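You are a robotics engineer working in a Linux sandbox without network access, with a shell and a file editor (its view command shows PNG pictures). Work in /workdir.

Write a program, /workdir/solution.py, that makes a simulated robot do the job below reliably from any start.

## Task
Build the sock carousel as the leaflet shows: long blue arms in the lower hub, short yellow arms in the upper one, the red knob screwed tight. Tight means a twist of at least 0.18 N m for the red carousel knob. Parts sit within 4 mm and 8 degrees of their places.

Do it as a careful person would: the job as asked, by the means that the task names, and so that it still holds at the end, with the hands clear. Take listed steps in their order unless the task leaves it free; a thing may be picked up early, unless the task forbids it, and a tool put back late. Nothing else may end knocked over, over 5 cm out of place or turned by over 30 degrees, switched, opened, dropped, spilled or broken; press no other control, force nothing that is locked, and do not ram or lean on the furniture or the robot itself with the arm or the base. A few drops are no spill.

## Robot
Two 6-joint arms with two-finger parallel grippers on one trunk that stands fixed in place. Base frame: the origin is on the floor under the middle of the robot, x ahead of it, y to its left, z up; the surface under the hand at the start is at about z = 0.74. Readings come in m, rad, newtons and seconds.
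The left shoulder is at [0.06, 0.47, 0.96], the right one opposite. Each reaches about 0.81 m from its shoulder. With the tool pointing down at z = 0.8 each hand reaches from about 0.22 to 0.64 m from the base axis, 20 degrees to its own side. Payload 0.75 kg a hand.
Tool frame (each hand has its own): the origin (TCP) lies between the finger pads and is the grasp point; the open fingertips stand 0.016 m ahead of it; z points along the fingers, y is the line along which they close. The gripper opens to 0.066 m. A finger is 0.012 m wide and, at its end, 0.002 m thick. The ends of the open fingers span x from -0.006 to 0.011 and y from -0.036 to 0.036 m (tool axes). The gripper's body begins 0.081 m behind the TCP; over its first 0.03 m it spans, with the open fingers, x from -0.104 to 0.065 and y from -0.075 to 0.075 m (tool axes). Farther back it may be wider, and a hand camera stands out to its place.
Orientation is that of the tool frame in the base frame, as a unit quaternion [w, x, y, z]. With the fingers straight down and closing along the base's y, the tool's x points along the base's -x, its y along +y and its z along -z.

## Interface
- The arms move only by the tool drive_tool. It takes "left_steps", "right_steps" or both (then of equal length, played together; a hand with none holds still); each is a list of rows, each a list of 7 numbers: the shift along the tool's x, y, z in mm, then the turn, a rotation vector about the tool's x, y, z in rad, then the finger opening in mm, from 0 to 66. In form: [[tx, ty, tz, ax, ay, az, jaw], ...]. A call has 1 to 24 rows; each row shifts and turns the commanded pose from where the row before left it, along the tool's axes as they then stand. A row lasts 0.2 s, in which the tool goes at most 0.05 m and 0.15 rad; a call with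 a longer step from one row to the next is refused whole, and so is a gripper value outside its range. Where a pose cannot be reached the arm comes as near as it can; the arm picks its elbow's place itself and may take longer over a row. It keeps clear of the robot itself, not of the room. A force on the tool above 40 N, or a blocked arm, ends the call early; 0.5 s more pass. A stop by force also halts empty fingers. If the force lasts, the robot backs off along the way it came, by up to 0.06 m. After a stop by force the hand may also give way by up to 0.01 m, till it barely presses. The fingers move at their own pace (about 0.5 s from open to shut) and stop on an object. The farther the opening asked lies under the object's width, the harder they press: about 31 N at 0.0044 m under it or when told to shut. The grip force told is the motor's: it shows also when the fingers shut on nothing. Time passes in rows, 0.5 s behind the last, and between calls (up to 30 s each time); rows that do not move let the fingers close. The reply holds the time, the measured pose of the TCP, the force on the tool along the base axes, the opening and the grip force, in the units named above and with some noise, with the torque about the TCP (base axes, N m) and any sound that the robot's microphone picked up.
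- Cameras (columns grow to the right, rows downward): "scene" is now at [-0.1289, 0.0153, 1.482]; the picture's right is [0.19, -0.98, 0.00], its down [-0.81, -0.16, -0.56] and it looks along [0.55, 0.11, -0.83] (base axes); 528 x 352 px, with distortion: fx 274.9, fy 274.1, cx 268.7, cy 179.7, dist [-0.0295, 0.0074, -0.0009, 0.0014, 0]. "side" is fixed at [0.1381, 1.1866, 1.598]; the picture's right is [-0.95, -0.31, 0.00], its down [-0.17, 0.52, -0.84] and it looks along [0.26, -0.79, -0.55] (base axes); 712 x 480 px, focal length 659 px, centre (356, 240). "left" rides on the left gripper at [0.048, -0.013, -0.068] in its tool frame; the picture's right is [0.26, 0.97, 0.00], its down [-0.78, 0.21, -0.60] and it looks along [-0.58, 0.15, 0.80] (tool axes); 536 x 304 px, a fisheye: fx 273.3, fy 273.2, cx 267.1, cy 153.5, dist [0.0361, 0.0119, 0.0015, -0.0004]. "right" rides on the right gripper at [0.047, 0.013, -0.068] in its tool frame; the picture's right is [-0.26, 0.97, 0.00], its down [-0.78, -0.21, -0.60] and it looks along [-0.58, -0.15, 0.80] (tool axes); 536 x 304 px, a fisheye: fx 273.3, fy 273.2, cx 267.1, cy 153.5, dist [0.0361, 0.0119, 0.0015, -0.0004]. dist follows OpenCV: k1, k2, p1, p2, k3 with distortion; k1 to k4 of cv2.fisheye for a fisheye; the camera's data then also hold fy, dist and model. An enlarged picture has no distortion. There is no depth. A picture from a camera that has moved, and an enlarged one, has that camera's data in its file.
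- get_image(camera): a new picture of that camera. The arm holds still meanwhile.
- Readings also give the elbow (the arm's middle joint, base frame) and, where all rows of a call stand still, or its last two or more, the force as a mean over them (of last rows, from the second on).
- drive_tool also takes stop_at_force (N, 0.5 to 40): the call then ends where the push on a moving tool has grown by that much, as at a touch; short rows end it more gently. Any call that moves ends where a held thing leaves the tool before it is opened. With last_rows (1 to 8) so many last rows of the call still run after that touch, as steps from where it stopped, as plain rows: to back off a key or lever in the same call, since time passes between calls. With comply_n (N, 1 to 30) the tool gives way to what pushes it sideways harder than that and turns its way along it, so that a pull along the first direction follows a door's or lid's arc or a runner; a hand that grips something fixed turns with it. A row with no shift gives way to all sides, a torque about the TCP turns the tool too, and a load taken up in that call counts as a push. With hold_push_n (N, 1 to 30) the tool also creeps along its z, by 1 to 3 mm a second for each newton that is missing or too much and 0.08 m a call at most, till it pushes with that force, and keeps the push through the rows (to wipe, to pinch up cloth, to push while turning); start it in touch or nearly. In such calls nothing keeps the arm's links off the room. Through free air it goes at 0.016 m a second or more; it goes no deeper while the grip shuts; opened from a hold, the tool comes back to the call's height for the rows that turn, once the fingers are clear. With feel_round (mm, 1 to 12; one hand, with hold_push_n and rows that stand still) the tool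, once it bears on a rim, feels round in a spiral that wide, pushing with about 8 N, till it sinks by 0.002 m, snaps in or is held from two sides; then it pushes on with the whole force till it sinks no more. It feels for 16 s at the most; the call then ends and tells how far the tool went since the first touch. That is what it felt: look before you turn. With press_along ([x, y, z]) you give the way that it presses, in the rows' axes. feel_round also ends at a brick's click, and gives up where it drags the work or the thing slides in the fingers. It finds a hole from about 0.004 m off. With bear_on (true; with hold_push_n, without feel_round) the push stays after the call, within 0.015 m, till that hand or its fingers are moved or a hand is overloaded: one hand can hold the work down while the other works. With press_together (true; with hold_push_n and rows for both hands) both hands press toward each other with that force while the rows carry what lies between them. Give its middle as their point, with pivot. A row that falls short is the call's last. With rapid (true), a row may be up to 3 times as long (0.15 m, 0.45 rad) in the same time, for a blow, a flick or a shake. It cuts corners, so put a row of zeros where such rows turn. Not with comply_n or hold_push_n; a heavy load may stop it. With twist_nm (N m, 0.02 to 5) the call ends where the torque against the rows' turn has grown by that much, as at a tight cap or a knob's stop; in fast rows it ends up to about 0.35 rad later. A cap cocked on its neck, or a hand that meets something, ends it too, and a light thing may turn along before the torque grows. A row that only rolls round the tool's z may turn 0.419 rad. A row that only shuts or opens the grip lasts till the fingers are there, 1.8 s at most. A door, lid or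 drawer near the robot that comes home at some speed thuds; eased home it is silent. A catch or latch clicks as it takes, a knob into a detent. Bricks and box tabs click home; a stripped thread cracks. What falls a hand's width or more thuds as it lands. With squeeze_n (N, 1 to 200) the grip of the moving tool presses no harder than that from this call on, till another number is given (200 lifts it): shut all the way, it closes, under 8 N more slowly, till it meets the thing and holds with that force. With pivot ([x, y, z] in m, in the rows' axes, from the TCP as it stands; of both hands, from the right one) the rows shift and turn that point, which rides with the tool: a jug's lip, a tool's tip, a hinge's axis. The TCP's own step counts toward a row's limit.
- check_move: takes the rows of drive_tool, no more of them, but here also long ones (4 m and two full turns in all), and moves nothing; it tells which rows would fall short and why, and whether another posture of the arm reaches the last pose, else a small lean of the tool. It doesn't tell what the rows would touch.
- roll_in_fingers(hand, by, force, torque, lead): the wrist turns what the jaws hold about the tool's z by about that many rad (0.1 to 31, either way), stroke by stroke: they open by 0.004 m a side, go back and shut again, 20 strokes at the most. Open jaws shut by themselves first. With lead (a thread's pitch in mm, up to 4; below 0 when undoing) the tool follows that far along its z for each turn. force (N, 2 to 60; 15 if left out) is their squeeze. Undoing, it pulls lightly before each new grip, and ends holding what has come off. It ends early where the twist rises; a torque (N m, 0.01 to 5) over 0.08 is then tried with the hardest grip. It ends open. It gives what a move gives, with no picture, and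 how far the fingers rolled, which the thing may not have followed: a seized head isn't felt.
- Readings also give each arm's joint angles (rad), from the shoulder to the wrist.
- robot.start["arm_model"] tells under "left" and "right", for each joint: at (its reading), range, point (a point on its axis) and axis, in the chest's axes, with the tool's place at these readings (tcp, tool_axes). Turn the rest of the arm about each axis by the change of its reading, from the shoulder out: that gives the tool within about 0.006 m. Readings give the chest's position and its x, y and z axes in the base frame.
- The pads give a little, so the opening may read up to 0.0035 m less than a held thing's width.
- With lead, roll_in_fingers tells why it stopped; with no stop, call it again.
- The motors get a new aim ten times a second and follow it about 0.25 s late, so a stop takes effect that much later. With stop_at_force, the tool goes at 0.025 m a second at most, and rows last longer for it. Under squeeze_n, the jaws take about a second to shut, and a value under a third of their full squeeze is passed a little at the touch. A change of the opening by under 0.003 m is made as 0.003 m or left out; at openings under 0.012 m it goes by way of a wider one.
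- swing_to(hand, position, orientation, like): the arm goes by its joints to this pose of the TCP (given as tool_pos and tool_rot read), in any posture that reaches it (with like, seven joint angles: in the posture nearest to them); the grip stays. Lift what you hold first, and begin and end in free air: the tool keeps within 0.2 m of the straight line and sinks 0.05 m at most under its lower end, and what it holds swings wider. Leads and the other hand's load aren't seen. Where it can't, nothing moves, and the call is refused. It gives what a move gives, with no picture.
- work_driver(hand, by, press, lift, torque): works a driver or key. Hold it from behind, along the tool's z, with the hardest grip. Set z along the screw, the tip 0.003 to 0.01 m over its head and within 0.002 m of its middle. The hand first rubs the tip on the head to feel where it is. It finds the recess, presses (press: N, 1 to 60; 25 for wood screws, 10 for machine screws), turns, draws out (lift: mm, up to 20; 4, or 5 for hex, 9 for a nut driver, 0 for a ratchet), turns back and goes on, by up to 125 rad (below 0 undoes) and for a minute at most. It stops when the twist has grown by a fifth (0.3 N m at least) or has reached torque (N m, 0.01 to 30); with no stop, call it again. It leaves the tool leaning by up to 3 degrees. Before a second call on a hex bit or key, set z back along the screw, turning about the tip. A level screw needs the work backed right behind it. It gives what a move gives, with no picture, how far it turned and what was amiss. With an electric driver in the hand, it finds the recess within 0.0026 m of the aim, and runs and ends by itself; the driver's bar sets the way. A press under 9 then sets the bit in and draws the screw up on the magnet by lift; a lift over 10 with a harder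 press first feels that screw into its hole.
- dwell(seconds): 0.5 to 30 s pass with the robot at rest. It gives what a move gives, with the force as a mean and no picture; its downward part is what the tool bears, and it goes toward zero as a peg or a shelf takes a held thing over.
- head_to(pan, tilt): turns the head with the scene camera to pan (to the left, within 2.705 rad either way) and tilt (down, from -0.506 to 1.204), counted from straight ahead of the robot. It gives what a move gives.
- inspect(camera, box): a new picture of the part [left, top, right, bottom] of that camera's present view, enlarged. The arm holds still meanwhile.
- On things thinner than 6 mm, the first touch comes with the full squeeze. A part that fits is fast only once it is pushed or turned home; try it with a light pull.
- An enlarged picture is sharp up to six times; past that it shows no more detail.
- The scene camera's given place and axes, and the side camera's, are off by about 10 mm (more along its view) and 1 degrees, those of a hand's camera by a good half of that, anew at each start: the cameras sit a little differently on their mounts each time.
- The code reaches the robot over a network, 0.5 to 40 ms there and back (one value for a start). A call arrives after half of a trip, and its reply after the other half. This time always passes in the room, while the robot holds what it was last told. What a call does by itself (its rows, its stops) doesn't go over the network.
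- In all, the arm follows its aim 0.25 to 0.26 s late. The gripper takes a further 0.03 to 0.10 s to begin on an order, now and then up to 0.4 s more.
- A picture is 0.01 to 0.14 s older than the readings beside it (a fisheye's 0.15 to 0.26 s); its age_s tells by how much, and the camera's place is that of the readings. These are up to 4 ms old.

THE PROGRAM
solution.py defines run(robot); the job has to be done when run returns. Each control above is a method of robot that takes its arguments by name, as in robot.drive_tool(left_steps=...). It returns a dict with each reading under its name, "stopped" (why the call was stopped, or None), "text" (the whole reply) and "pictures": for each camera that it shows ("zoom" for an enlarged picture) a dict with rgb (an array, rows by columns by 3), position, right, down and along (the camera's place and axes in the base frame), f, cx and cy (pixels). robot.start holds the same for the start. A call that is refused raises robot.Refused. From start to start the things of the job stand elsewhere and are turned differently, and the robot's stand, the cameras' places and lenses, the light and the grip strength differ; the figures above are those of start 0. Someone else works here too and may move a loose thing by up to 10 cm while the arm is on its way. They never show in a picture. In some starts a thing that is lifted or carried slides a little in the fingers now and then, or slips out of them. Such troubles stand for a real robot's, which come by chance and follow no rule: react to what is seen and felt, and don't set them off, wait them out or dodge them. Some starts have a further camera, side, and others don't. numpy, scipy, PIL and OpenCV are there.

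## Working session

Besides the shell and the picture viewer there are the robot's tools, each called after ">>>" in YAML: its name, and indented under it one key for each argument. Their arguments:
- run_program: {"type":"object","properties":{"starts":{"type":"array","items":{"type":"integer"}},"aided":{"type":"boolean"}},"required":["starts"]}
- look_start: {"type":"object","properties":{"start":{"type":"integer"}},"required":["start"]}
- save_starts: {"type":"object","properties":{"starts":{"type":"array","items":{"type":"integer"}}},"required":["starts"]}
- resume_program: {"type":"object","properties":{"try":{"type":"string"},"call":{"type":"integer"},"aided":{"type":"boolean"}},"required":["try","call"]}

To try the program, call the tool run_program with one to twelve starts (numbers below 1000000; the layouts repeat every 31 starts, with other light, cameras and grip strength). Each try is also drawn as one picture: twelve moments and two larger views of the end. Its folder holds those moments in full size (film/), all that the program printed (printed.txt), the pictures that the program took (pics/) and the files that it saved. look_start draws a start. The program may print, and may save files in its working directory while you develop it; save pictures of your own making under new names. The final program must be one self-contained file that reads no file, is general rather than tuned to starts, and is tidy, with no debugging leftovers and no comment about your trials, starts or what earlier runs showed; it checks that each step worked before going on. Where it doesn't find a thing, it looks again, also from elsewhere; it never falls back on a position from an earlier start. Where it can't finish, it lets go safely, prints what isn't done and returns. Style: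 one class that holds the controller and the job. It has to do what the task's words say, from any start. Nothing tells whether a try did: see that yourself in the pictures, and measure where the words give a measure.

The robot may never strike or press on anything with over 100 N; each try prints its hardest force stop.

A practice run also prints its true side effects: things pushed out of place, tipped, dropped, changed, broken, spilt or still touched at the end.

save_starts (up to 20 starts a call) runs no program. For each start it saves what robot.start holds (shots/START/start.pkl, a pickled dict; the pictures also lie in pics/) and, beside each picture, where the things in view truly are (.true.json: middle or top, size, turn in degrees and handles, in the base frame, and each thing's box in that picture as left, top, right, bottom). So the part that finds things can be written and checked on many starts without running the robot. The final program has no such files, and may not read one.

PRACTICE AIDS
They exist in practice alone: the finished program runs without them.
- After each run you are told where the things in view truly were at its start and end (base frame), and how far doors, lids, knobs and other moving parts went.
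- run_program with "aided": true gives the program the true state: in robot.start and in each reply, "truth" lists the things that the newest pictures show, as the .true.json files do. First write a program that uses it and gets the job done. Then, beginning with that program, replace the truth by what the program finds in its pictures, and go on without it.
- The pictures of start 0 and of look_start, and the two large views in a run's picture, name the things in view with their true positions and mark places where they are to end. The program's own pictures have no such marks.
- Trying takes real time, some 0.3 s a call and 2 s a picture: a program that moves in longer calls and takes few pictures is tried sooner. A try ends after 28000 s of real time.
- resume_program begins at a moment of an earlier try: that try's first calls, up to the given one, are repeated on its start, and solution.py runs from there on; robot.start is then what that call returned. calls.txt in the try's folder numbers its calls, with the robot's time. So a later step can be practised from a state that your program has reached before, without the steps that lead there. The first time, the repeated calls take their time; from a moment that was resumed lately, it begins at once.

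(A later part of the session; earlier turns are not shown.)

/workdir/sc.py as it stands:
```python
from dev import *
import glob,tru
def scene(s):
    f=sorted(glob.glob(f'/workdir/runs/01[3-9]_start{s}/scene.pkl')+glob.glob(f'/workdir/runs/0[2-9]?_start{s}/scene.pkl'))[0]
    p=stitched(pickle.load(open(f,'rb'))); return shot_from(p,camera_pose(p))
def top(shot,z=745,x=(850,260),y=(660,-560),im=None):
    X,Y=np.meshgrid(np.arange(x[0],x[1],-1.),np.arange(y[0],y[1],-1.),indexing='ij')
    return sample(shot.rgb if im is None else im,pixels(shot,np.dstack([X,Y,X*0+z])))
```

View /workdir/v/a.png

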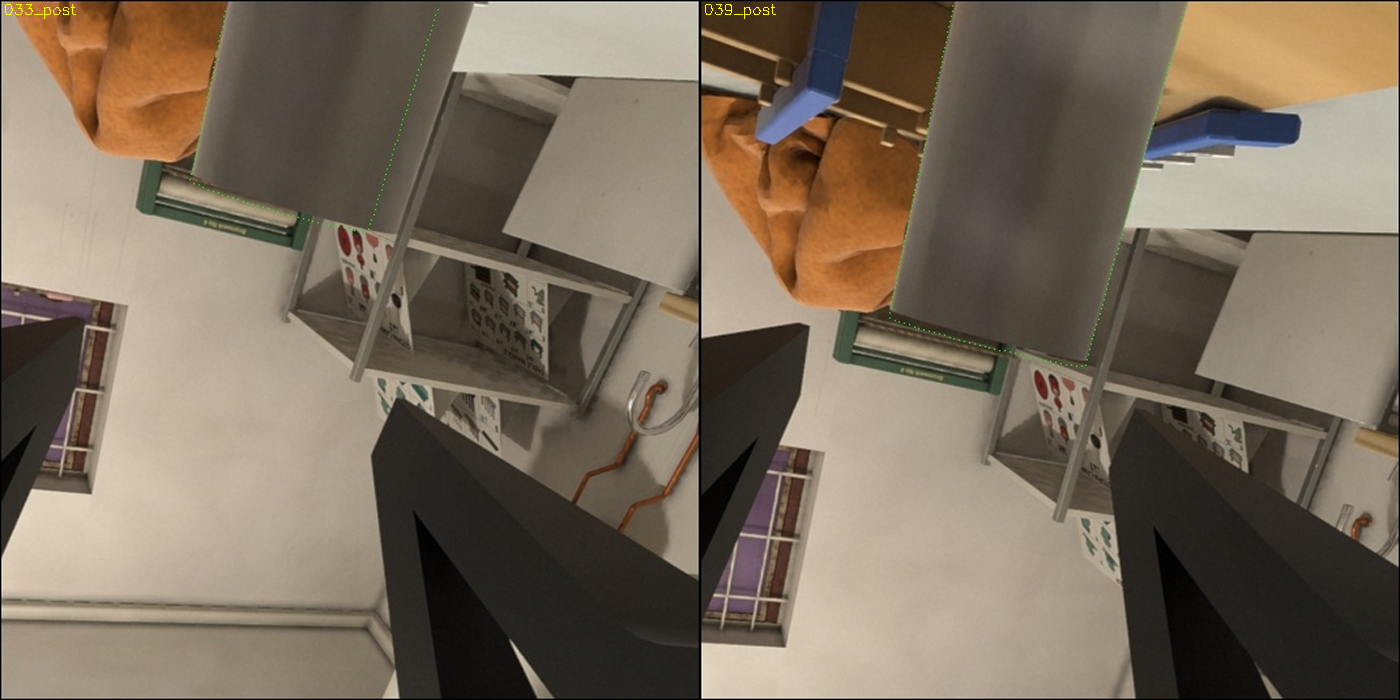

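```bash
cd /workdir && cat runs/033_start106/pics/030_zoom.json | head -c 900; echo; sed -n '/    def obstacles/,/    def locate/p' core.py
```

```text
{"position": [0.3144, 0.4709, 0.8895], "right": [-0.0134, 0.993, 0.1169], "down": [0.5757, -0.0879, 0.813], "along": [0.8176, 0.0782, -0.5705], "f": 796.8, "cx": 268.1, "cy": 431.3, "age_s": 0.249}
    def obstacles(self, hand, but=(), other=None):
        """Points on all that a hand could meet, with the other hand in a posture or where it is."""
        clouds = [carry(thing.pose, thing.shape.points) for thing in self.things + self.boards
                  if thing is not hand.held and thing not in but]
        return np.vstack([*clouds, LEAFLET_ROOM + self.front, self.arm_points(self.other(hand), other)])

    def arm_points(self, hand, q=None):
        _, elbow, _, tool = links(hand, hand.q if q is None else q)
        return np.vstack([carry(tool, hand_points(opening(hand))), carry(elbow, FOREARM_POINTS)])

    def other(self, hand):
        return self.right if hand is self.left else self.left

    def floor(self, points):
        """The height of the table, a board or the robot's stand under points, less the sag of the thing to be taken."""
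        level = np.where(points[:, 0] < STAND_FRONT, STAND_TOP, TABLE)
        for board in self.boards:
            over = (np.abs(carry(inv(board.pose), points)[:, :2]) < board.shape.half).all(1)
            level[over] = TABLE + BOARD_TOP
        return level + self.sag

    def clearance(self, hand, q, cloud, jaw, load=None, limit=60.0):
        """The least room that the arm, its hand and what it carries have in a posture."""
        _, elbow, wrist, tool = links(hand, q)
        bodies = hand_bodies(jaw, load)
        room = room_round(bodies, carry(inv(tool), cloud), limit)
        corners = np.vstack([carry(tool @ pose, piece.corners) - pad * UP for pose, piece, pad in bodies]
                            + [wrist[:3, 3] - WRIST_RADIUS * UP])
        along = carry(inv(elbow), cloud)
        along[:, 2] -= np.clip(along[:, 2], 0, hand.fore)
        return min(room, (corners[:, 2] - self.floor(corners)).min(), norm(along, axis=1).min() - WRIST_RADIUS)

    def room(self, hand, q, cloud):
        """The clearance of a hand as it is, with what it holds."""
        load = hand.held and Record(shape=hand.held.shape, grip=hand.grip)
        return self.clearance(hand, q, cloud, opening(hand), load)

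    def passable(self, hand, a, b, cloud, margin):
        """Whether the line in joint space keeps a margin, which may be less near its ends."""
        poses = [forward(hand, a + (b - a) * share) for share in np.linspace(0, 1, 5)]
        length = sum(norm(gap(p, q) * (1, 1, 1, 130, 130, 130)) for p, q in zip(poses, poses[1:])) + 1
        first, last, done = self.room(hand, a, cloud), self.room(hand, b, cloud), 8
        while done < length:
            spare = self.room(hand, a + (b - a) * done / length, cloud) - min(
                margin, first - 3 + 0.15 * done, last - 3 + 0.15 * (length - done))
            if spare < 0:
                return False
            done += 10 + spare
        return last > 0

    def shifted(self, hand, q, shifts):
        """The postures next to one in which the tool is shifted, as far as there are any."""
        found = []
        for shift in shifts:
            options = postures(hand, at(*shift) @ forward(hand, q))
            options = [option for option in options if (option > hand.low + 3).all() and (option < hand.high - 3).all()]
            found += sorted(options, key=lambda option: np.abs(option - q).max())[:1]
        return found

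    def ways_out(self, hand, q, cloud):
        """Postures above and behind one, and beside it where there is most room."""
        pose = forward(hand, q)
        home = unit((hand.shoulder - pose[:3, 3]) * (1, 1, 0))
        shifts = [rise * UP + back * home for rise, back in ((60, 0), (130, 30), (60, 90), (220, 90))]
        found = self.shifted(hand, q, [*shifts, 10 * UP - 70 * pose[:3, 2]])
        if self.room(hand, q, cloud) < 25:
            aside = max(self.shifted(hand, q, ring(40, 15, 12)), default=q,
                        key=lambda via: self.room(hand, (q + via) / 2, cloud))
            found += [aside, *self.shifted(hand, aside, shifts[1:])]
        return found

    def route(self, hand, goal, margin=25, scatter=0):
        """Postures through which the hand gets to a goal in free air, or None."""
        cloud = self.obstacles(hand)
        if self.passable(hand, hand.q, goal, cloud, margin):
            return [goal]
        park = self.park_posture(hand)
        vias = [via for q in (hand.q, goal, (hand.q + goal) / 2) for via in self.ways_out(hand, q, cloud)]
        vias += [via for q in (hand.q, goal)
                 for via in self.shifted(hand, q, self.random.normal(15 * UP, 45, (scatter, 3)))]
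        vias += [park, np.r_[park[:5], hand.q[5]], np.r_[park[:5], goal[5]]]
        nodes = [hand.q, goal, *(via for via in vias if self.room(hand, via, cloud) > margin)]
        pace = np.array([1, 1, 1, 0.5, 0.5, 0.3])
        costs = np.array([[np.abs((a - b) * pace).max() + 15 for b in nodes] for a in nodes])
        costs[0, 1], checked = np.inf, set()
        while True:
            lengths, previous = dijkstra(costs, indices=0, return_predecessors=True)
            if np.isinf(lengths[1]):
                return None
            way = [1]
            while way[0]:
                way.insert(0, previous[way[0]])
            for i, j in zip(way, way[1:]):
                if (i, j) not in checked and not self.passable(hand, nodes[i], nodes[j], cloud, margin):
                    costs[i, j] = np.inf
                    break
                checked.add((i, j))
            else:
                return [nodes[i] for i in way[1:]]

    def travel(self, hand, goal, polite=True):
        """Goes to a posture through free air; the other hand makes way if it has to and is empty."""
        other = self.other(hand)
        polite = polite and not other.held and np.abs(other.q - self.park_posture(other)).max() > 5
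        crowded = polite and self.room(hand, goal, self.arm_points(other)) < 24
        way = None if crowded else self.route(hand, goal)
        if way is None and polite:
            self.park(other)
        way = way or self.route(hand, goal) or self.route(hand, goal, 10) or self.route(hand, goal, 10, 20)
        if way is None:
            raise RuntimeError("no free way for the %s hand" % hand.name)
        for goal in way:
            self.leg(hand, goal)

    def leg(self, hand, goal):
        """Follows a line in joint space, in halves where the robot would not take it in one swing."""
        places = np.array([forward(hand, q)[:3, 3] for q in np.linspace(hand.q, goal, 9)])
        bulge = norm(places - np.linspace(places[0], places[-1], 9), axis=1).max()
        if bulge < 130 and places[:, 2].min() > min(places[0, 2], places[-1, 2]) - 30:
            try:
                return self.swing(hand, goal)
            except self.robot.Refused:
                if np.abs(goal - hand.q).max() < 15:
                    raise
        self.leg(hand, (hand.q + goal) / 2)
        self.leg(hand, goal)

    def park_posture(self, hand):
        return inverse(hand, at(300, hand.shoulder[1] + 60 * hand.side, 1030) @ rz(15 * hand.side) @ ry(170))

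    def park(self, hand):
        if np.abs(hand.q - self.park_posture(hand)).max() > 3:
            self.travel(hand, self.park_posture(hand), False)

    # ------------------------------------------------------------------------ looking

    def screens(self, *hands):
        """The robot's hands and forearms, which hide things from the cameras."""
        found = []
        for hand in hands or self.hands:
            found += [(pose, piece, None) for pose, piece in zip(finger_poses(hand.pose, hand.width), FINGERS)]
            found += [(hand.pose, piece, None) for piece in HAND_BODY[:3]]
            found.append((links(hand, hand.q)[1], FOREARM, None))
        return found

    def enlarged(self, camera, spots, most):
        """One picture, put together from enlarged ones, that holds the given directions."""
        lens = self.robot.start["pictures"][camera]
        boxes = boxes_over(spots * lens["f"] + (lens["cx"], lens["cy"]), np.array(lens["rgb"].shape[1::-1]), most,
                           1.5 if camera == "scene" else 1)
        self.rest()
        return stitched([self.robot.inspect(camera=camera, box=box)["pictures"]["zoom"] for box in boxes])

    def snap(self, hand, points, margin=12, most=300):
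        """An enlarged picture from a hand's camera that holds the points."""
        self.rest()
        pose = hand.pose @ hand.mount
        local = (carry(inv(pose), points)[:, None] + ring(margin, 0, 8)).reshape(-1, 3)
        aside = norm(local[:, :2], axis=1, keepdims=True)
        spots = local[:, :2] / aside * np.minimum(np.arctan2(aside, local[:, 2:]), 0.9)
        shot = shot_from(self.enlarged(hand.name, spots, most), pose)
        shot.hand, shot.read, shot.screens, shot.points = hand, hand.read, self.screens(), points
        return shot

    def overview(self, points, margin=15):
        """An enlarged picture from the scene camera that holds the points."""
        local = (carry(inv(self.eye), points)[:, None] + ring(margin, 0, 8)).reshape(-1, 3)
        shot = shot_from(self.enlarged("scene", local[:, :2] / local[:, 2:], 85), self.eye)
        shot.screens, shot.doubt = self.screens(), (1.0, 0.05)
        return shot

    def viewpoint(self, hand, points, span, bearing, rise, roll=None, extra=np.zeros((0, 3)), screens=(), unlike=()):
        """A free posture from which the hand's camera sees points from about a bearing and an elevation."""
        cloud, target = np.vstack([self.obstacles(hand), extra]), (points.min(0) + points.max(0)) / 2
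        sight, options = unit(hand.mount[:3, :3] @ (0, -0.17, 1)), []
        held = swing_onto(sight, UP) @ at(*-hand.mount[:3, 3])
        for turn, tilt, far in itertools.product(range(-80, 81, 20), (0, -12, 12, -25), (1, 1.3)):
            view = at(*target) @ rz(bearing + turn) @ ry(-90 - min(rise + tilt, 90)) @ at(z=-span * far)
            cost = abs(turn) * np.cos(np.radians(rise)) + abs(tilt) + 40 * (far - 1)
            cost += sum(4 * max(55 - angle(view[:3, 2], target - shot.pose[:3, 3]), 0) for shot in unlike)
            for spin in range(-180, 180, 24):
                q = inverse(hand, view @ rz(spin) @ held, 8)
                if q is not None:
                    effort = np.abs(q - hand.q).max() / 6 if roll is None else abs(q[5] - roll)
                    options.append((cost + effort + abs(q[3]) / 6, q))
        best, least = None, np.inf
        for cost, q in sorted(options, key=lambda option: option[0]):
            if cost > least:
                break
            cost += 150 * self.hidden(hand, q, points, screens)
            if cost < least and self.room(hand, q, cloud) > 25:
                best, least = q, cost
        return best

    def hidden(self, hand, q, points, screens=()):
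        """The share of points that a hand's camera would not see from a posture."""
        tool = forward(hand, q)
        camera = tool @ hand.mount
        fingers = [(pose, piece, None) for pose, piece in zip(finger_poses(tool, hand.jaw - 4), FINGERS)]
        local = carry(inv(camera), points)
        outside = np.abs(local[:, 1]) > 0.55 * local[:, 2]
        return (covered(camera[:3, 3], points, [*fingers, *screens]) | outside).mean()

    def look(self, hand, points, span, bearing, rise, margin=12, most=300, **options):
        """Takes a hand's camera to see points; gives its picture, or None where it cannot get to."""
        q = self.viewpoint(hand, points, span, bearing, rise, **options)
        if q is None:
            return None
        self.travel(hand, q)
        return self.snap(hand, points, margin, most)

    def locate(self, thing, shot, span, turns=(0,), doubt=(8, 6)):
```

```bash
cd /workdir && cat t16.py; grep -E "^rough" -A0 runs/02[789]*/log.txt runs/03*/log.txt | cut -c1-330
```

```text
from exp import *
core.print=print
def load(run,k):
    b,_=pickle.load(open(f'runs/{run}/cp_{k}.pkl','rb'))
    for t in b.things+b.boards+b.lost: t.shape=SHAPES[t.name]; t.tried=getattr(t,'tried',())
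    if not hasattr(b,'sides'):
        s=pickle.load(open(f'runs/{run}/scene.pkl','rb')); shot=unpack(s); shot.pose=b.eye; shot.screens=s['screens']; b.find_table_edges(shot)
    b.settled=getattr(b,'settled',b.site is not None)
    return b
runs/027_start22/log.txt:rough [364.   -33.18 740.  ] knob m0.75; post e183 dy0 dt92 m0.74; blue arm e14 dy-3 dt-2 m0.95; yellow arm e15 dy2 dt-2 m0.97
--
runs/027_start22/log.txt:rough [364.   -33.03 740.  ] foot e32 dy0 dt0 m0.65; blue hub e69 dy0 dt2 m1.00; knob m0.75; post e29 dy0 dt1 m0.98; blue arm e30 dy-0 dt3 m1.00; blue arm e33 dy-0 dt3 m1.00; blue arm e25 dy2 dt2 m0.98; blue arm e31 dy-0 dt4 m0.93; blue arm e27 dy-3 dt-2 m0.93; yellow hub e38 dy0 dt3 m1.00; cover e43 dy0
--
runs/027_start24/log.txt:rough [310.   -15.87 740.  ] knob m0.96
--
runs/027_start49/log.txt:rough [340.    49.66 740.  ] knob m1.00
--
runs/027_start65/log.txt:rough [366.    83.05 740.  ] knob m1.00; yellow arm e10 dy0 dt69 m0.95; yellow arm e10 dy-10 dt-11 m0.78
--
runs/027_start66/log.txt:rough [356.    67.57 740.  ] knob m0.95; yellow arm e31 dy-2 dt1 m0.84
--
runs/027_start66/log.txt:rough [356.    67.55 740.  ] foot e22 dy0 dt0 m0.66; blue hub e42 dy0 dt-9 m0.97; knob m0.95; post e15 dy0 dt1 m0.90; yellow hub e21 dy0 dt2 m1.00; cover e23 dy0 dt-17 m0.69; spool e21 dy0 dt0 m0.93; yellow arm e18 dy2 dt4 m0.93; yellow arm e19 dy3 dt-3 m1.00; yellow arm e19 dy2 dt4 m0.76; yellow arm e21
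--
runs/027_start67/log.txt:rough [354.    78.88 740.  ] knob m1.00; blue arm e41 dy-8 dt-5 m1.00
--
runs/027_start69/log.txt:rough [348.    69.74 740.  ] knob m0.80; blue arm e14 dy-0 dt90 m1.00
--
runs/027_start72/log.txt:rough [360.   -42.01 740.  ] knob m1.00
--
runs/027_start75/log.txt:rough [306.   109.53 740.  ] knob m0.75
--
runs/028_start62/log.txt:rough [310.    59.09 740.  ] knob m0.95
--
runs/028_start63/log.txt:rough [364.    70.17 740.  ] knob m1.00; cover e19 dy0 dt4 m0.91; yellow arm e18 dy2 dt4 m0.95; yellow arm e15 dy1 dt5 m0.97; yellow arm e19 dy2 dt4 m0.97; yellow arm e18 dy-2 dt-12 m0.95; yellow arm e21 dy-1 dt-0 m0.97
--
runs/028_start64/log.txt:rough [292.    11.81 740.  ] knob m0.96
--
runs/028_start68/log.txt:rough [364.    -0.05 740.  ] knob m1.00; yellow hub e12 dy0 dt176 m0.84; yellow arm e16 dy1 dt2 m0.80; yellow arm e17 dy1 dt2 m0.86
--
runs/028_start70/log.txt:rough [374.    68.89 740.  ] knob m0.90; post e26 dy0 dt0 m0.96; blue arm e7 dy2 dt88 m0.88
--
runs/028_start71/log.txt:rough [352.    59.33 740.  ] blue hub e15 dy0 dt1 m0.99; knob m1.00; post e19 dy0 dt0 m0.84; blue arm e23 dy-2 dt4 m1.00; blue arm e15 dy-2 dt8 m0.87; blue arm e23 dy-1 dt5 m0.91; blue arm e24 dy-2 dt3 m0.97; cover e17 dy0 dt0 m0.98
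--
runs/028_start73/log.txt:rough [348.   -17.56 740.  ] knob m1.00
--
runs/028_start74/log.txt:rough [338.    87.88 740.  ] knob m1.00; yellow arm e21 dy-178 dt171 m0.86
--
runs/028_start76/log.txt:rough [380.   -29.63 740.  ] knob m1.00; blue arm e19 dy-1 dt3 m0.87; cover e14 dy0 dt1 m0.88; yellow arm e16 dy1 dt3 m0.87
--
runs/028_start76/log.txt:rough [378.   -29.74 740.  ] foot e27 dy0 dt0 m0.66; blue hub e16 dy0 dt2 m0.96; knob m1.00; post e22 dy0 dt1 m0.93; blue arm e15 dy-1 dt2 m0.93; blue arm e17 dy-1 dt-0 m1.00; blue arm e21 dy-1 dt3 m0.96; blue arm e19 dy-1 dt5 m0.96; yellow hub e42 dy0 dt91 m0.78; cover e35 dy0 dt0 m0.86; spool e29 dy0 d
--
runs/028_start76/log.txt:rough [378.   -29.04 740.  ] foot e30 dy0 dt0 m0.64; blue hub e19 dy0 dt3 m0.96; knob m1.00; post e25 dy0 dt1 m0.96; blue arm e16 dy-1 dt2 m0.98; blue arm e17 dy-1 dt-0 m1.00; blue arm e25 dy-1 dt3 m1.00; blue arm e21 dy-1 dt4 m0.98; yellow hub e48 dy0 dt172 m0.84; cover e36 dy0 dt1 m0.90; spool e31 dy0 
--
runs/029_start77/log.txt:rough [364.   -26.34 740.  ] knob m0.85; blue arm e15 dy-1 dt3 m1.00; blue arm e19 dy-1 dt-2 m0.94; blue arm e18 dy1 dt-5 m0.89
--
runs/029_start78/log.txt:rough [342.    72.31 740.  ] knob m1.00; yellow arm e26 dy-1 dt88 m0.91
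--
runs/029_start79/log.txt:rough [362.    79.84 740.  ] blue hub e16 dy0 dt3 m1.00; knob m0.90
--
runs/029_start81/log.txt:rough [366.    69.36 740.  ] knob m0.90; post e16 dy0 dt0 m0.71; blue arm e18 dy2 dt-1 m0.79; blue arm e18 dy2 dt-3 m0.93
--
runs/029_start82/log.txt:rough [352.    79.38 740.  ] knob m0.95; post e142 dy0 dt93 m0.75
--
runs/029_start83/log.txt:rough [348.   -29.39 740.  ] foot e52 dy0 dt0 m0.85; blue hub e36 dy0 dt2 m0.98; knob m0.85; post e29 dy0 dt1 m0.92; blue arm e37 dy-0 dt5 m0.94; blue arm e25 dy-0 dt4 m0.94; blue arm e35 dy1 dt2 m0.95; blue arm e33 dy0 dt3 m0.95; blue arm e42 dy-2 dt3 m0.77; yellow hub e16 dy0 dt2 m1.00; cover e16 dy0 d
--
runs/029_start85/log.txt:rough [374.    77.43 740.  ] blue hub e16 dy0 dt-1 m0.90; knob m0.95; post e17 dy0 dt0 m1.00
--
runs/029_start87/log.txt:rough [380.    88.51 740.  ] knob m1.00
--
runs/029_start88/log.txt:rough [312.    75.33 740.  ] knob m0.85; yellow arm e24 dy179 dt169 m0.83; yellow arm e24 dy180 dt170 m0.87
--
runs/030_start113/log.txt:rough [340.    71.73 740.  ] knob m0.85; blue arm e14 dy3 dt-9 m0.83; post e17 dy0 dt1 m0.89; spool e10 dy0 dt103 m0.72
--
runs/030_start118/log.txt:rough [360.    65.53 740.  ] knob m0.90
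--
runs/030_start80/log.txt:rough [354.    41.27 740.  ] knob m0.95; blue arm e12 dy9 dt0 m0.88; spool e115 dy0 dt180 m0.97
--
runs/030_start84/log.txt:rough [370.   -29.47 740.  ] knob m0.70; post e271 dy0 dt90 m0.32; spool e8 dy0 dt102 m0.83
--
runs/030_start84/log.txt:rough [370.   -29.75 740.  ] foot e27 dy0 dt0 m0.70; blue hub e51 dy0 dt2 m0.96; knob m0.75; blue arm e17 dy1 dt3 m0.97; blue arm e17 dy1 dt2 m1.00; blue arm e23 dy1 dt2 m0.98; blue arm e20 dy1 dt3 m0.95; blue arm e26 dy-0 dt-2 m0.98; post e18 dy0 dt0 m1.00; yellow hub e24 dy0 dt1 m1.00; cover e23 dy0 dt
--
runs/030_start86/log.txt:rough [316.    -4.52 740.  ] knob m0.95; blue arm e20 dy0 dt-1 m0.95; blue arm e24 dy-0 dt1 m0.93
--
runs/030_start89/log.txt:rough [342.    68.53 740.  ] knob m1.00; blue arm e14 dy-3 dt-0 m1.00; spool e7 dy0 dt102 m0.89
--
runs/030_start90/log.txt:rough [362.    78.77 740.  ] knob m0.95
--
runs/030_start91/log.txt:rough [372.    77.82 740.  ] knob m1.00; blue arm e16 dy-14 dt70 m1.00; spool e11 dy0 dt114 m0.63
--
runs/030_start92/log.txt:rough [336.    75.49 740.  ] knob m0.95; post e36 dy0 dt90 m0.38; spool e12 dy0 dt110 m0.72
--
runs/032_start100/log.txt:rough [366.    55.25 740.  ] knob m0.70; blue arm e1 dy178 dt20 m0.84; post e259 dy0 dt90 m0.48; yellow arm e25 dy-1 dt-4 m0.85
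--
runs/032_start100/log.txt:rough [366.    55.37 740.  ] foot e22 dy0 dt0 m0.76; blue hub e16 dy0 dt0 m0.94; knob m0.80; blue arm e16 dy0 dt3 m0.94; blue arm e20 dy1 dt1 m1.00; blue arm e19 dy-0 dt1 m0.98; blue arm e17 dy-3 dt20 m0.91; blue arm e19 dy-1 dt2 m1.00; post e277 dy0 dt89 m0.51; yellow hub e37 dy0 dt2 m0.98; cover e21 d
--
runs/032_start101/log.txt:rough [358.    52.25 740.  ] knob m1.00; post e282 dy0 dt90 m0.46; yellow arm e14 dy1 dt1 m0.89; yellow arm e15 dy1 dt-4 m0.97; yellow arm e20 dy1 dt-3 m0.96; spool e140 dy0 dt174 m0.71
--
runs/032_start99/log.txt:rough [338.    26.13 740.  ] knob m1.00; spool e11 dy0 dt110 m0.66
```

```bash
cd /workdir && sed -n '/^def plan_view/,/^def right_way_round/p' core.py; sed -n '/^def slide/,/^def across/p' core.py; sed -n '/^def stitched/,/^def /p' core.py; cat t10.py | head -40; cat tru.py
```

```text
def plan_view(shots, masks, name, z, pale=False):
    """The mean of the pictures' layers as they would look from straight above if all lay at one height."""
    total, count = 0, 0.5
    for shot, mask in zip(shots, masks):
        spots = pixels(shot, PLAN + z * UP)
        seen, view = sample(mask, spots), sample(layer(shot, name, 1), spots)
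        seen *= 1 - sample(layer(shot, "tinted"), spots) * pale
        usual = 0 if name in COLOURS else np.median(view[seen > 0.5])
        total, count = total + seen * (view - usual), count + seen
    return np.float32(total / count)


def stencil(length, width, rounding, rim, turn):
    """A filter for a rounded rectangle against the rim round it."""
    steps = np.arange(-(np.hypot(length, width) // 4 + rim), np.hypot(length, width) // 4 + rim + 1) * 2
    local = np.abs(carry(rz(-turn), block(steps, steps, (0,)))[:, :2]) - (length / 2, width / 2) + rounding
    outside = norm(np.maximum(local, 0), axis=1) + np.minimum(local.max(1), 0) - rounding
    body, ring_round = np.clip(0.5 - outside / 2, 0, 1), np.clip(rim / 2 + 0.5 - np.abs(outside - 1 - rim / 2), 0, 1)
    return np.float32(body / body.sum() - ring_round / ring_round.sum()).reshape(len(steps), -1)


def blobs(shots, masks, sign, region, count):
    """The poses in a region at which the pictures show a sign most clearly."""
    best, poses = np.full(PLAN.shape[:2], -np.inf), np.zeros((*PLAN.shape[:2], 2))
    filters = [sign.polarity * stencil(*sign.outline, turn) for turn in sign.turns]
    for z in sign.heights:
        view = plan_view(shots, masks, sign.layer, TABLE + z, sign.pale)
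        for turn, kernel in zip(sign.turns, filters):
            response = cv2.filter2D(view, -1, kernel)
            poses[response > best] = TABLE + z, turn
            best = np.maximum(best, response)
    best[~region], found = -np.inf, []
    for _ in range(count):
        index = np.unravel_index(best.argmax(), best.shape)
        found.append(at(*PLAN[index][:2], poses[index][0]) @ rz(poses[index][1]))
        best[(np.abs(carry(inv(found[-1]), PLAN)[..., :2]) < np.array(sign.outline[:2]) / 2 + 10).all(-1)] = -np.inf
    return found


def signs(model):
    """What gives a thing away from above, with the poses that it may then have; the usual ones come first."""
    def sign(name, outline, heights, anchor, rests=(np.eye(4),), turns=(0,), polarity=1, count=2, trust=1.0):
        return Record(layer=name, outline=outline, heights=heights, turns=turns, polarity=polarity, count=count,
                      trust=trust, poses=[rest @ at(*-np.array(anchor)) for rest in rests],
                      pale=name == "light" and polarity > 0)

    if model.kind == "board":
        return [sign("wood", (260, 250, 0, 16), [8], 8 * UP, turns=range(-15, 16, 3), count=1)]
    if model.kind == "foot":
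        return [sign("light", (150, 150, 75, 20), [10], 10 * UP, polarity=-1)]
    if model.kind == "arm":
        rests = [rz(turn) @ rx(roll) for turn in (0, 180) for roll in (0, 90, -90, 180)]
        return [sign(model.colour, (model.end + 5, 10, 0, 8), [8, 20, 32, 41], (model.end / 2 - 2.6, 0, 4.7), rests,
                     range(0, 180, 4), count=3)]
    fallen = [ry(180)] + [rz(turn) @ ry(SIDE_TILTS[model.kind]) for turn in range(0, 360, 30)]
    if model.colour:
        width = max(HOLDS[model.kind].values())
        rests = [rz(turn) for turn in (range(0, 72, 9) if model.kind == "hub" else (0,))]
        return [sign(model.colour, (width, width, width / 2, 10), [20], 16 * UP, rests),
                sign(model.colour, (width, width, width / 2, 10), [20], model.middle, fallen, count=1, trust=0.7)]
    found = [sign("white", (10, 10, 5, 5), model.height + np.array([0, 8]), model.height * UP, polarity=-1, count=3)]
    for name, polarity in ("light", 1), ("tinted", -1):
        if model.kind == "post":
            found.append(sign(name, (75, 22, 0, 10), [12, 20], model.middle, [ry(-90)], range(-90, 90, 10),
                              polarity, 3))
        else:
            found.append(sign(name, (46, 46, 23, 10), [24], model.middle, fallen, polarity=polarity))
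    return found


class CarouselBuilder:
    """Finds the parts, calibrates both arms on them, and builds the carousel."""

    def __init__(self, robot):
        self.robot, self.troubles = robot, (RuntimeError, ValueError, IndexError, cv2.error, robot.Refused)
        self.hands = self.left, self.right = [self.new_hand(name) for name in ("left", "right")]
        self.things, self.boards, self.sightings, self.lost = [], [], [], []
        self.front, self.eye, self.foot, self.site = np.array([300.0, 0, TABLE]), None, None, None
        self.sides, self.settled = np.array([-580.0, 580]), False
        self.random, self.daring, self.sag = np.random.default_rng(0), 0, 0
        self.note(robot.start)

    def new_hand(self, name):
        """The record of an arm: its dimensions, its camera, what is learned about its joints, and what it holds."""
        start = self.robot.start
        hand = hand_from(start["arm_model"][name], np.array(start["chest position"]))
        hand.name, hand.side = name, np.sign(hand.shoulder[1])
        hand.mount = hand.nominal = inv(tool_reading(start, name)) @ camera_pose(start["pictures"][name])
        hand.offset, hand.band, hand.slack = np.zeros(6), np.zeros((2, 6)), np.zeros(6)
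        hand.aim = hand.held = hand.grip = hand.grasp = hand.exit = None
        hand.jaw, hand.span = 66.0, 0
        return hand

    # ------------------------------------------------------------------------ moving

    def note(self, reply):
        """Takes over the readings of a reply."""
        self.reply, self.rested = reply, False
        for hand in self.hands:
            joints = hand.zero + hand.sign * np.degrees(reply[hand.name + "_joint angles"])[hand.moving]
            hand.read = joints + joint_step(hand, joints, gap(forward(hand, joints), tool_reading(reply, hand.name)), 2)
            hand.width = reply[hand.name + "_width"] * 1000
            self.update(hand)

    def check(self, reply):
        """Takes over the reply to a move, and raises if the move was cut short or a part slipped out."""
        self.note(reply)
        for hand in self.hands:
            if hand.held and hand.width < hand.span - 4:
                thing, hand.held = hand.held, None
                self.miss(thing, "slipped out of the fingers")
        if reply["stopped"] or " short" in reply["text"] or " leant " in reply["text"]:
            raise RuntimeError(reply["stopped"] or "a move was hindered")

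    def miss(self, thing, why):
        """Counts a thing as lost, so that it is looked for before the job goes on."""
        self.things.remove(thing)
        self.lost.append(thing)
        raise RuntimeError("the %s %s" % (thing.name, why))

    def update(self, hand):
        hand.q = hand.read + hand.offset
        hand.pose = forward(hand, hand.q)
        if hand.held:
            hand.held.pose = hand.pose @ hand.grip

    def rest(self):
        """Lets the arms settle once after a move, so that pictures agree with the readings."""
        if not self.rested:
            self.check(self.robot.dwell(seconds=0.5))
            self.rested = True

    def lead(self, hand, q, way):
        """The command that brings the joints to q against sag and friction when they move the given ways."""
        low, high = friction_band(hand, q) + hand.band
        return q - hand.offset + (low + high) / 2 + way * (high - low) / 2

    def learn(self, hand, moved):
        """Learns the friction from where the joints that moved freely came to rest."""
        for joint in np.flatnonzero(np.abs(moved) > 0.05):
            way = np.sign(moved[joint])
            miss = np.clip((hand.aim - self.lead(hand, hand.q, way))[joint], -0.4, 0.4)
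            hand.band[:, joint] += miss * np.array([0.3, 0.15])[::-int(way)]

    def swing(self, hand, q):
        """One move along a straight line in joint space."""
        way = np.clip((q - hand.q) / 0.3, -1, 1)
        aim = np.clip(self.lead(hand, q, way), hand.low, hand.high)
        pose, like = forward(hand, aim), np.zeros(7)
        like[hand.moving] = np.radians((aim - hand.zero) * hand.sign)
        self.check(self.robot.swing_to(
            hand=hand.name, position=(pose[:3, 3] / 1000).tolist(), like=like.tolist(),
            orientation=np.roll(Rotation.from_matrix(pose[:3, :3]).as_quat(), 1).tolist()))
        hand.aim, hand.slack = aim, way * self.play(hand)

    def drive(self, hand, aims):
        """Plays commanded joint angles as rows."""
        rows, pose = [], forward(hand, hand.aim)
        for aim in aims:
            first, goal = pose, forward(hand, aim)
            step = gap(first, goal)
            count = int(max(norm(step[:3]) / 45, norm(step[3:]) / 0.14)) + 1
            for k in range(1, count + 1):
                following = between(first, goal, k / count)
                rows.append([*gap(pose, following).tolist(), float(hand.jaw)])
                pose = following
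        for k in range(0, len(rows), 24):
            self.check(self.robot.drive_tool(**{hand.name + "_steps": rows[k:k + 24]}))
        hand.aim = aims[-1]

    def follow(self, hand, path, free=True):
        """Moves through joint angles, a row for each."""
        before = hand.q
        ways = np.clip(np.diff([before, *path], axis=0) * len(path) / 0.2, -1, 1)
        self.drive(hand, [self.lead(hand, q, way) for q, way in zip([before, *path], [ways[0], *ways])])
        hand.slack = ways[-1] * self.play(hand)
        if free:
            self.learn(hand, (hand.q - before) * (ways[-1] == np.sign(hand.q - before)))

    def play(self, hand):
        """Half the width of the band in which each joint sticks."""
        low, high = friction_band(hand, hand.q) + hand.band
        return np.maximum(high - low, 0.1) / 2

    def excess(self, hand):
        """How much farther the command has run ahead of the hand than friction explains: the hand presses that way."""
        free = np.clip(hand.aim, self.lead(hand, hand.q, -1), self.lead(hand, hand.q, 1))
        return (forward(hand, hand.aim) - forward(hand, free))[:3, 3]

    def shift(self, hand, vector, pitch=4.0):
        """Shifts the command without turning it, which the arm follows more finely than a turn."""
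        command, before = forward(hand, hand.aim), hand.q
        options = postures(hand, at(*vector) @ command)
        if not options:
            raise RuntimeError("a shift is out of reach")
        count = min(int(norm(vector) / pitch) + 1, 24)
        row = [*(command[:3, :3].T @ vector / count).tolist(), 0, 0, 0, float(hand.jaw)]
        self.check(self.robot.drive_tool(**{hand.name + "_steps": [row] * count}))
        aim = min(options, key=lambda option: np.abs(option - hand.aim).max())
        moved, play = hand.q - before, self.play(hand)
        hand.slack = np.clip(hand.slack + aim - hand.aim - moved, -play, play)
        along = (np.abs(moved) > 0.08) & (moved * (aim - hand.aim) > 0)
        hand.slack[along], hand.aim = (np.sign(moved) * play)[along], aim

    def creep(self, hand, point, target, pitch=4.0):
        """Shifts the command so that a point of the tool's frame gets to a target, taking up the joints' play."""
        motion, play = jacobian(hand, hand.q), self.play(hand)
        effect = hand.pose[:3, :3] @ (adjoint(at(*point)) @ motion)[:3]
        rates = np.transpose([joint_step(hand, hand.q, np.r_[axis, 0, 0, 0]) for axis in hand.pose[:3, :3]])
        vector = error = target - carry(hand.pose, point)
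        for _ in range(80):
            taken = hand.slack + rates @ vector
            vector = vector + 0.4 * (error - effect @ (taken - np.clip(taken, -play, play)))
        self.shift(hand, vector, pitch)
        return target - carry(hand.pose, point)

    def line(self, hand, q, goal, pitch):
        """Joint angles along the straight line from a posture to a tool pose, or None."""
        first, path = forward(hand, q), []
        step = gap(first, goal)
        count = int(max(norm(step[:3]), norm(step[3:]) * 150) / pitch) + 1
        for k in range(1, count + 1):
            options = postures(hand, between(first, goal, k / count))
            q, last = min(options, key=lambda option: np.abs(option - q).max(), default=q + 360), q
            if np.abs(q - last).max() > 4 + pitch or (q < hand.low + 1).any() or (q > hand.high - 1).any():
                return None
            path.append(q)
        return path

    def glide(self, hand, goal, pitch=12, free=True):
        """Moves the tool straight to a pose, a pitch in mm for each row."""
        path = self.line(hand, hand.q, goal, pitch)
        if path is None:
            raise RuntimeError("a straight move is out of reach")
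        self.follow(hand, path, free)

    def set_jaw(self, hand, opening, squeeze=200):
        hand.jaw = opening
        self.note(self.robot.drive_tool(**{hand.name + "_steps": [[0, 0, 0, 0, 0, 0, float(opening)]] * 2},
                                        squeeze_n=squeeze))

    def open(self, hand):
        if min(hand.jaw, hand.width + 2) < 66:
            self.set_jaw(hand, 66)

    # ------------------------------------------------------------------------ keeping clear

    def obstacles(self, hand, but=(), other=None):
        """Points on all that a hand could meet, with the other hand in a posture or where it is."""
        clouds = [carry(thing.pose, thing.shape.points) for thing in self.things + self.boards
                  if thing is not hand.held and thing not in but]
        return np.vstack([*clouds, LEAFLET_ROOM + self.front, self.arm_points(self.other(hand), other)])

    def arm_points(self, hand, q=None):
        _, elbow, _, tool = links(hand, hand.q if q is None else q)
        return np.vstack([carry(tool, hand_points(opening(hand))), carry(elbow, FOREARM_POINTS)])

    def other(self, hand):
        return self.right if hand is self.left else self.left

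    def floor(self, points):
        """The height of the table, a board or the robot's stand under points, less the sag of the thing to be taken."""
        level = np.where(points[:, 0] < STAND_FRONT, STAND_TOP, TABLE)
        for board in self.boards:
            over = (np.abs(carry(inv(board.pose), points)[:, :2]) < board.shape.half).all(1)
            level[over] = TABLE + BOARD_TOP
        return level + self.sag

    def clearance(self, hand, q, cloud, jaw, load=None, limit=60.0):
        """The least room that the arm, its hand and what it carries have in a posture."""
        _, elbow, wrist, tool = links(hand, q)
        bodies = hand_bodies(jaw, load)
        room = room_round(bodies, carry(inv(tool), cloud), limit)
        corners = np.vstack([carry(tool @ pose, piece.corners) - pad * UP for pose, piece, pad in bodies]
                            + [wrist[:3, 3] - WRIST_RADIUS * UP])
        along = carry(inv(elbow), cloud)
        along[:, 2] -= np.clip(along[:, 2], 0, hand.fore)
< truncated lines 278-1637 >
...bda option: option[0])
        hub.pose = best[1]
        self.restack(hub)
        fit([hub, *arms], [spread(2, (1, 1, 3))] * (len(arms) + 1), shots, (16, 12, 8, 5, 3, 2))
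        turns = [heading((inv(slot_pose(hub.pose, k)) @ arm.pose)[:3, 0]) for k, arm in hub.arms.items()]
        hub.pose = placed(hub.pose @ rz(np.mean(turns)), first[:3, 3])
        self.restack(hub)

    def buried(self, part):
        """Whether another loose part lies over a part."""
        own = carry(part.pose, part.shape.points)
        tree = cKDTree(own[:, :2])
        for other in self.things:
            if other is not part and not other.fitted:
                points = carry(other.pose, other.shape.points)
                apart, nearest = tree.query(points[:, :2])
                if (apart < 4).any() and np.mean((points[:, 2] - own[nearest, 2])[apart < 4]) > 0:
                    return True
        return False

    def urgency(self, part):
        """Sorts loose parts: those on top of others and near the rod come first, then the upright ones."""
        apart = norm((carry(part.pose, part.shape.middle) - self.site)[:2])
        return (1000 * self.buried(part) - 300 * (apart < 220) + 100 * (part.pose[2, 2] < 0.7) + min(apart, 400)
                + 20 * self.daring * self.random.random())

    def add_arm(self, name, count):
        """Puts one more arm into a hub, unless it has so many, and sees that all are down in their slots."""
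        hub, costs = self.thing(name), {}

        def later(hand, grasp):
            key = hand.name, grasp.style, hub.pose.tobytes()
            if key not in costs:
                upright = abs(grasp.across[1]) > 0.9 and grasp.grip[2, 2] < 0 and not grasp.deeper.any()
                cost = self.way_in(hand, grasp.grip, hub, True).cost if upright else np.inf
                costs[key] = cost + 0.3 * grasp.middle[0]
            return costs[key]

        if len(hub.arms) < count:
            arms = [thing for thing in self.things if thing.name == hub.name.replace("hub", "arm") and not thing.fitted]
            arms.sort(key=self.urgency)
            arm = next(filter(self.plan_take, arms), arms[0])
            self.insert(self.fetch(arm, later, lambda plan: self.bring_slot(plan.last, plan.final.grip, hub)), hub)
        for arm in hub.arms.values():
            for _ in range(2):
                if arm.proud > 2.6:
                    self.press_home(arm)
            if arm.proud > 3.5 + self.daring / 5:
                raise RuntimeError("a %s does not go down" % arm.name)

    def insert(self, hand, hub):
        """Puts the arm in a hand into a free slot."""
        arm = hand.held
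        if self.way_in(hand, hand.grip, hub, False).cost == np.inf:
            self.bring_slot(hand, hand.grip, hub)
        way = self.way_in(hand, hand.grip, hub, False)
        if way.cost == np.inf:
            raise RuntimeError("no free slot is within reach")

        def start(above):
            self.sink(hand, task.tip, [above + 2, 4], False, carry(task.goal(), task.tip))
            depth = self.depth(hand, task)
            for enough, wiggle in (TENON - 2, False), (12, True):
                if 1 < depth < enough:
                    if wiggle:
                        self.relax(hand)
                    count = int((TENON + 2 - depth) / 5) + 1
                    out = arm.pose[:3, 0] * (1, 1, 0)
                    in_line = hub.pose[:3, 3] + out * ((carry(arm.pose, task.tip) - hub.pose[:3, 3]) @ out)
                    self.sink(hand, task.tip, [(TENON + 2 - depth) / count] * count, wiggle, in_line)
                    depth = self.depth(hand, task)
            return depth > 10

        home = heading(self.other(hand).shoulder - hub.pose[:3, 3])
        watched = np.vstack([block((-6, 6), (-4, 4), (-20, -10, 10)), (70, 0, 5)])
        task = Record(
            hand=hand, way=way, work=hub, base=hub, tip=-TENON * UP, start=start, rise=25, leeway=14,
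            side=np.sign(wrap(way.heading - home, 180)) or 1,
            goal=lambda: slot_pose(hub.pose, way.slot) @ at(0.6, 0, TENON), place=lambda: slot_pose(hub.pose, way.slot),
            points=lambda: np.vstack([carry(hub.pose, hub.shape.key[::4]), carry(arm.pose, watched)]))
        self.enter(hand, task)
        self.relax(hand)
        self.leave_in_place(hand)

    def press_home(self, arm):
        """Presses an arm that stands proud into its slot, with the shut fingers' lowest edge over its tenon."""
        spot, options = carry(arm.pose, (5, 0, 9.5)), []
        for hand in self.hands:
            cloud = self.obstacles(hand, [arm], self.park_posture(self.other(hand)))
            for turn, lean, (roll, edge) in itertools.product(range(-75, 76, 25), (25, 40, 55), ((0, 9), (180, -4))):
                tool = at(*spot) @ rz(heading(-arm.pose[:3, 0]) + turn) @ ry(180 - lean) @ rz(roll) @ at(-edge, 0, -16)
                low, high = self.fine(hand, tool), self.fine(hand, at(z=30) @ tool)
                if all(q is not None and self.clearance(hand, q, cloud, 0) > 2 for q in (low, high)):
                    cost = strain(low) + abs(turn) / 5 + lean / 4 + 15 * (hand is not arm.task.hand)
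                    options.append((cost + self.daring * self.random.random(), hand, high, np.array([edge, 0, 16.0])))
        if not options:
            raise RuntimeError("the %s cannot be pressed" % arm.name)
        _, hand, high, tip = min(options, key=lambda option: option[0])
        self.set_jaw(hand, 0)
        self.travel(hand, high)
        for height in 12, 6, 3:
            self.creep(hand, tip, spot + height * UP)
        self.creep(hand, tip, spot - (arm.proud + 4) * UP, 2)
        self.glide(hand, forward(hand, high))
        if not self.confirm(arm):
            arm.proud = 0

    def line_up(self):
        """Turns the yellow arms over the blue ones."""
        lower, upper = self.thing("blue hub"), self.thing("yellow hub")
        for _ in range(5):
            self.park(self.right)
            for hub in lower, upper:
                self.find_turn(self.left, hub)
            turn = wrap(heading(lower.pose[:3, 0]) - heading(upper.pose[:3, 0]), 72)
            if abs(turn) < 2.5:
                return
            self.turn_hub(upper, turn)

    # ------------------------------------------------------------------------ the job

    def empty_hands(self):
        """Gets both hands empty, open and parked."""
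        self.sag = 0
        for hand in self.hands:
            self.swing(hand, hand.q)
        for hand in self.hands:
            shared = hand.held and hand.held in (self.foot, self.other(hand).held)
            if shared or not hand.held and self.room(hand, hand.q, self.obstacles(hand)) < 10:
                self.let_go(hand)
        for hand in self.hands:
            if hand.held:
                if hand.held.task:
                    self.lift_clear(hand)
                hand.held.task = None
                self.put_down(hand)
        for hand in self.hands:
            self.park(hand)
            self.open(hand)

    def recover(self):
        """Tidies up after a setback, and finds what was lost or has moved."""
        self.empty_hands()
        if self.foot and self.foot.fitted:
            self.find_foot(7)
            for board in self.boards:
                self.find_board(board)
            for hub in self.stack():
                if hub.arms:
                    self.find_turn(self.left, hub)
        while self.lost:
            self.find_again(self.lost[0])
        if self.site is not None:
            self.set_foot()

    def persist(self, step, *arguments):
        """Does a step; after a setback it tidies up and tries again, each time with more varied choices."""
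        for attempt in range(ATTEMPTS):
            self.daring = 5 * attempt
            try:
                if attempt:
                    self.recover()
                return step(*arguments)
            except self.troubles as trouble:
                print("Setback: %s." % trouble)
        raise RuntimeError("too many setbacks")

    def prepare(self):
        """Calibrates the hands and cameras, and finds all things."""
        for hand in self.hands:
            self.swing(hand, hand.q)
        for hand in self.hands:
            self.park(hand)
        self.calibrate_all(self.first_look())
        for hand in self.hands:
            self.survey(hand)
            self.park(hand)
        self.foot.fitted = True

    def steps(self):
        """The job's steps in the leaflet's order: what each is called, its method and its arguments."""
        yield "finding the parts", self.prepare
        yield "setting the foot", self.set_foot
        for name in "post", "blue hub", "spool", "yellow hub":
            yield "the " + name, self.add_round, name
            for count in range(1, 6) if name.endswith("hub") else ():
                yield "arm %d of the %s" % (count, name), self.add_arm, name, count
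        yield "the cover", self.add_round, "cover"
        yield "setting the knob on the rod", self.set_knob
        yield "lining the arms up", self.line_up
        yield "screwing the knob on", self.run_knob_down
        yield "tightening the knob", self.tighten_knob

    def stand_clear(self):
        """Sets down what the hands hold, and takes them away."""
        for attempt in range(3):
            self.daring = 10 * attempt
            try:
                return self.empty_hands()
            except self.troubles as trouble:
                print("Setback: %s." % trouble)

    def build(self):
        """Does the job, or tells what is left of it, and ends with the hands clear."""
        steps = list(self.steps())
        try:
            while steps:
                self.persist(*steps[0][1:])
                steps.pop(0)
        except self.troubles:
            print("Not done: %s." % ", ".join(step[0] for step in steps))
        self.stand_clear()


def run(robot):
    CarouselBuilder(robot).build()
def slide(thing, shots, shifts, grain, others=()):
    """For each shift of a thing, how well its outline then fits the pictures, seen at a grain in mm."""
    total, count = np.zeros(len(shifts)), np.zeros(len(shifts))
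    for shot in shots:
        size = np.clip(grain * shot.f / norm(carry(thing.pose, thing.shape.middle) - shot.pose[:3, 3]), 1, 16)
        edge = outline(thing, shot, others, max(5, 2 * size))
        if not len(edge.points):
            continue
        spots = pixels(shot, carry(thing.pose, edge.points)[:, None] + shifts)
        across = edge.normals[:, None] * max(size, 1.5)

        def step(image):
            return sample(image, spots - across) - sample(image, spots + across)

        seen = inside(shot, spots, 1)
        total += (contrast(shot, thing.shape.colour, edge.kinds, step, round(size / 2)) * seen).sum(0)
        count += (0.5 + 0.5 * seen).sum(0)
    return total / np.maximum(count, 10)


def turned(thing, turn):
    """The pose of a thing after a turn about the vertical through its middle."""
    middle = carry(thing.pose, thing.shape.middle)
    return at(*middle) @ rz(turn) @ at(*-middle) @ thing.pose


def best_move(thing, shots, shifts, turns=(0,), others=()):
    """The pose, of all with one of the shifts and turns, in which a thing fits the pictures best."""
    poses = [turned(thing, turn) for turn in turns]
    scores = np.array([slide(Record(shape=thing.shape, pose=pose), shots, shifts, 2, others) for pose in poses])
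    scores -= 0.002 * norm(shifts, axis=1) + 0.001 * np.minimum(np.abs(turns), 9)[:, None]
    turn, shift = np.unravel_index(scores.argmax(), scores.shape)
    return at(*shifts[shift]) @ poses[turn]


def across(shot, thing, span):
def stitched(tiles):
    """One picture from enlarged parts of the same view."""
    f = np.mean([tile["f"] for tile in tiles])
    corners = np.array([(np.array([(0, 0), tile["rgb"].shape[1::-1]]) - (tile["cx"], tile["cy"])) * f / tile["f"]
                        for tile in tiles])
    centre = -corners[:, 0].min(0)
    size = tuple((corners[:, 1].max(0) + centre).astype(int).tolist())
    total = np.zeros((size[1], size[0], 4), np.float32)
    for tile in tiles:
        scale, (rows, columns, _) = f / tile["f"], tile["rgb"].shape
        shift = centre - 0.5 - scale * (np.array([tile["cx"], tile["cy"]]) - 0.5)
        weight = np.outer(np.bartlett(rows), np.bartlett(columns))[..., None]
        weighted = np.float32(np.dstack([tile["rgb"] * weight, weight]))
        part = cv2.warpAffine(weighted, np.c_[scale * np.eye(2), shift], size)
        both = (part[..., 3] > 0.005) & (total[..., 3] > 0.005)
        if both.sum() > 200:
            part[..., :3] *= (total[both, :3] / total[both, 3:]).mean(0) / (part[both, :3] / part[both, 3:]).mean(0)
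        total += part
    return {**tiles[0], "rgb": total[..., :3] / (total[..., 3:] + 1e-9), "f": f, "cx": centre[0], "cy": centre[1]}


# ---------------------------------------------------------------------------- searching

PLAN = np.dstack([*np.mgrid[250:820:2.0, -620:700:2.0], np.zeros((285, 660))])


def silhouette(shot, screens):
from sc import *
ORDER=['foot','blue hub','yellow hub','cover','knob','post','spool']+['blue arm']*5+['yellow arm']*5
def report(b,s,rough=True):
    T=from_truth(tru.things(s%31)); out=[]
    d=np.mean([np.array(next(u for u in T if u.name==t.name).truth['centre'])*1000-carry(t.pose,t.shape.middle) for t in b.things if t.name in('foot','blue hub','yellow hub')],0)*rough
    for t in b.things:
        c=carry(t.pose,t.shape.middle)+d; U=[u for u in T if u.name==t.name]
        if not U: out.append('%s m%.2f'%(t.name,t.match)); continue
        u=min(U,key=lambda u:norm(np.array(u.truth['centre'])*1000-c)); e=norm(np.array(u.truth['centre'])*1000-c)
        dy=wrap(heading(t.pose[:3,0])-u.truth['yaw']) if t.shape.kind=='arm' else 0; dt=angle(t.pose[:3,2],UP)-u.truth['tilt']
        if e>(14 if rough else 4) or abs(dy)>8 or abs(dt)>(20 if rough else 5) or t.match<.6: out.append('%s e%.0f dy%.0f dt%.0f m%.2f'%(t.name,e,dy,dt,t.match))
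    return '; '.join(out)
if __name__=='__main__':
  for s in map(int,sys.argv[1:]):
    class R: start=tru.start(s)
    b=CarouselBuilder(R); sh=scene(s); t0=time.time(); everywhere=(np.abs(PLAN[...,1]-50)<560)&(PLAN[...,0]>290)&(PLAN[...,0]<770)
    for n,side in(('left board',1),('right board',-1)): b.boards.append(b.search(n,[sh],(PLAN[...,1]*side>100)&(PLAN[...,1]*side<480)&(PLAN[...,0]<650)))
    for n in ORDER: b.things.append(b.search(n,[sh],everywhere))
    print(s,'%.0fs'%(time.time()-t0),np.array([x.match for x in b.boards]),report(b,s))
    cv2.imwrite(f'v/d{s}.png',draw(b.things+b.boards,sh))
import pickle, numpy as np, json, glob
def things(s):
    th={}
    for f in glob.glob(f'/workdir/shots/{s}/pics/*.true.json'):
        for t in json.load(open(f))['things']:
            th[(t['name'],tuple(t['centre']))]=t
    return [th[k] for k in sorted(th)]
def start(s): return pickle.load(open(f'/workdir/shots/{s}/start.pkl','rb'))
```

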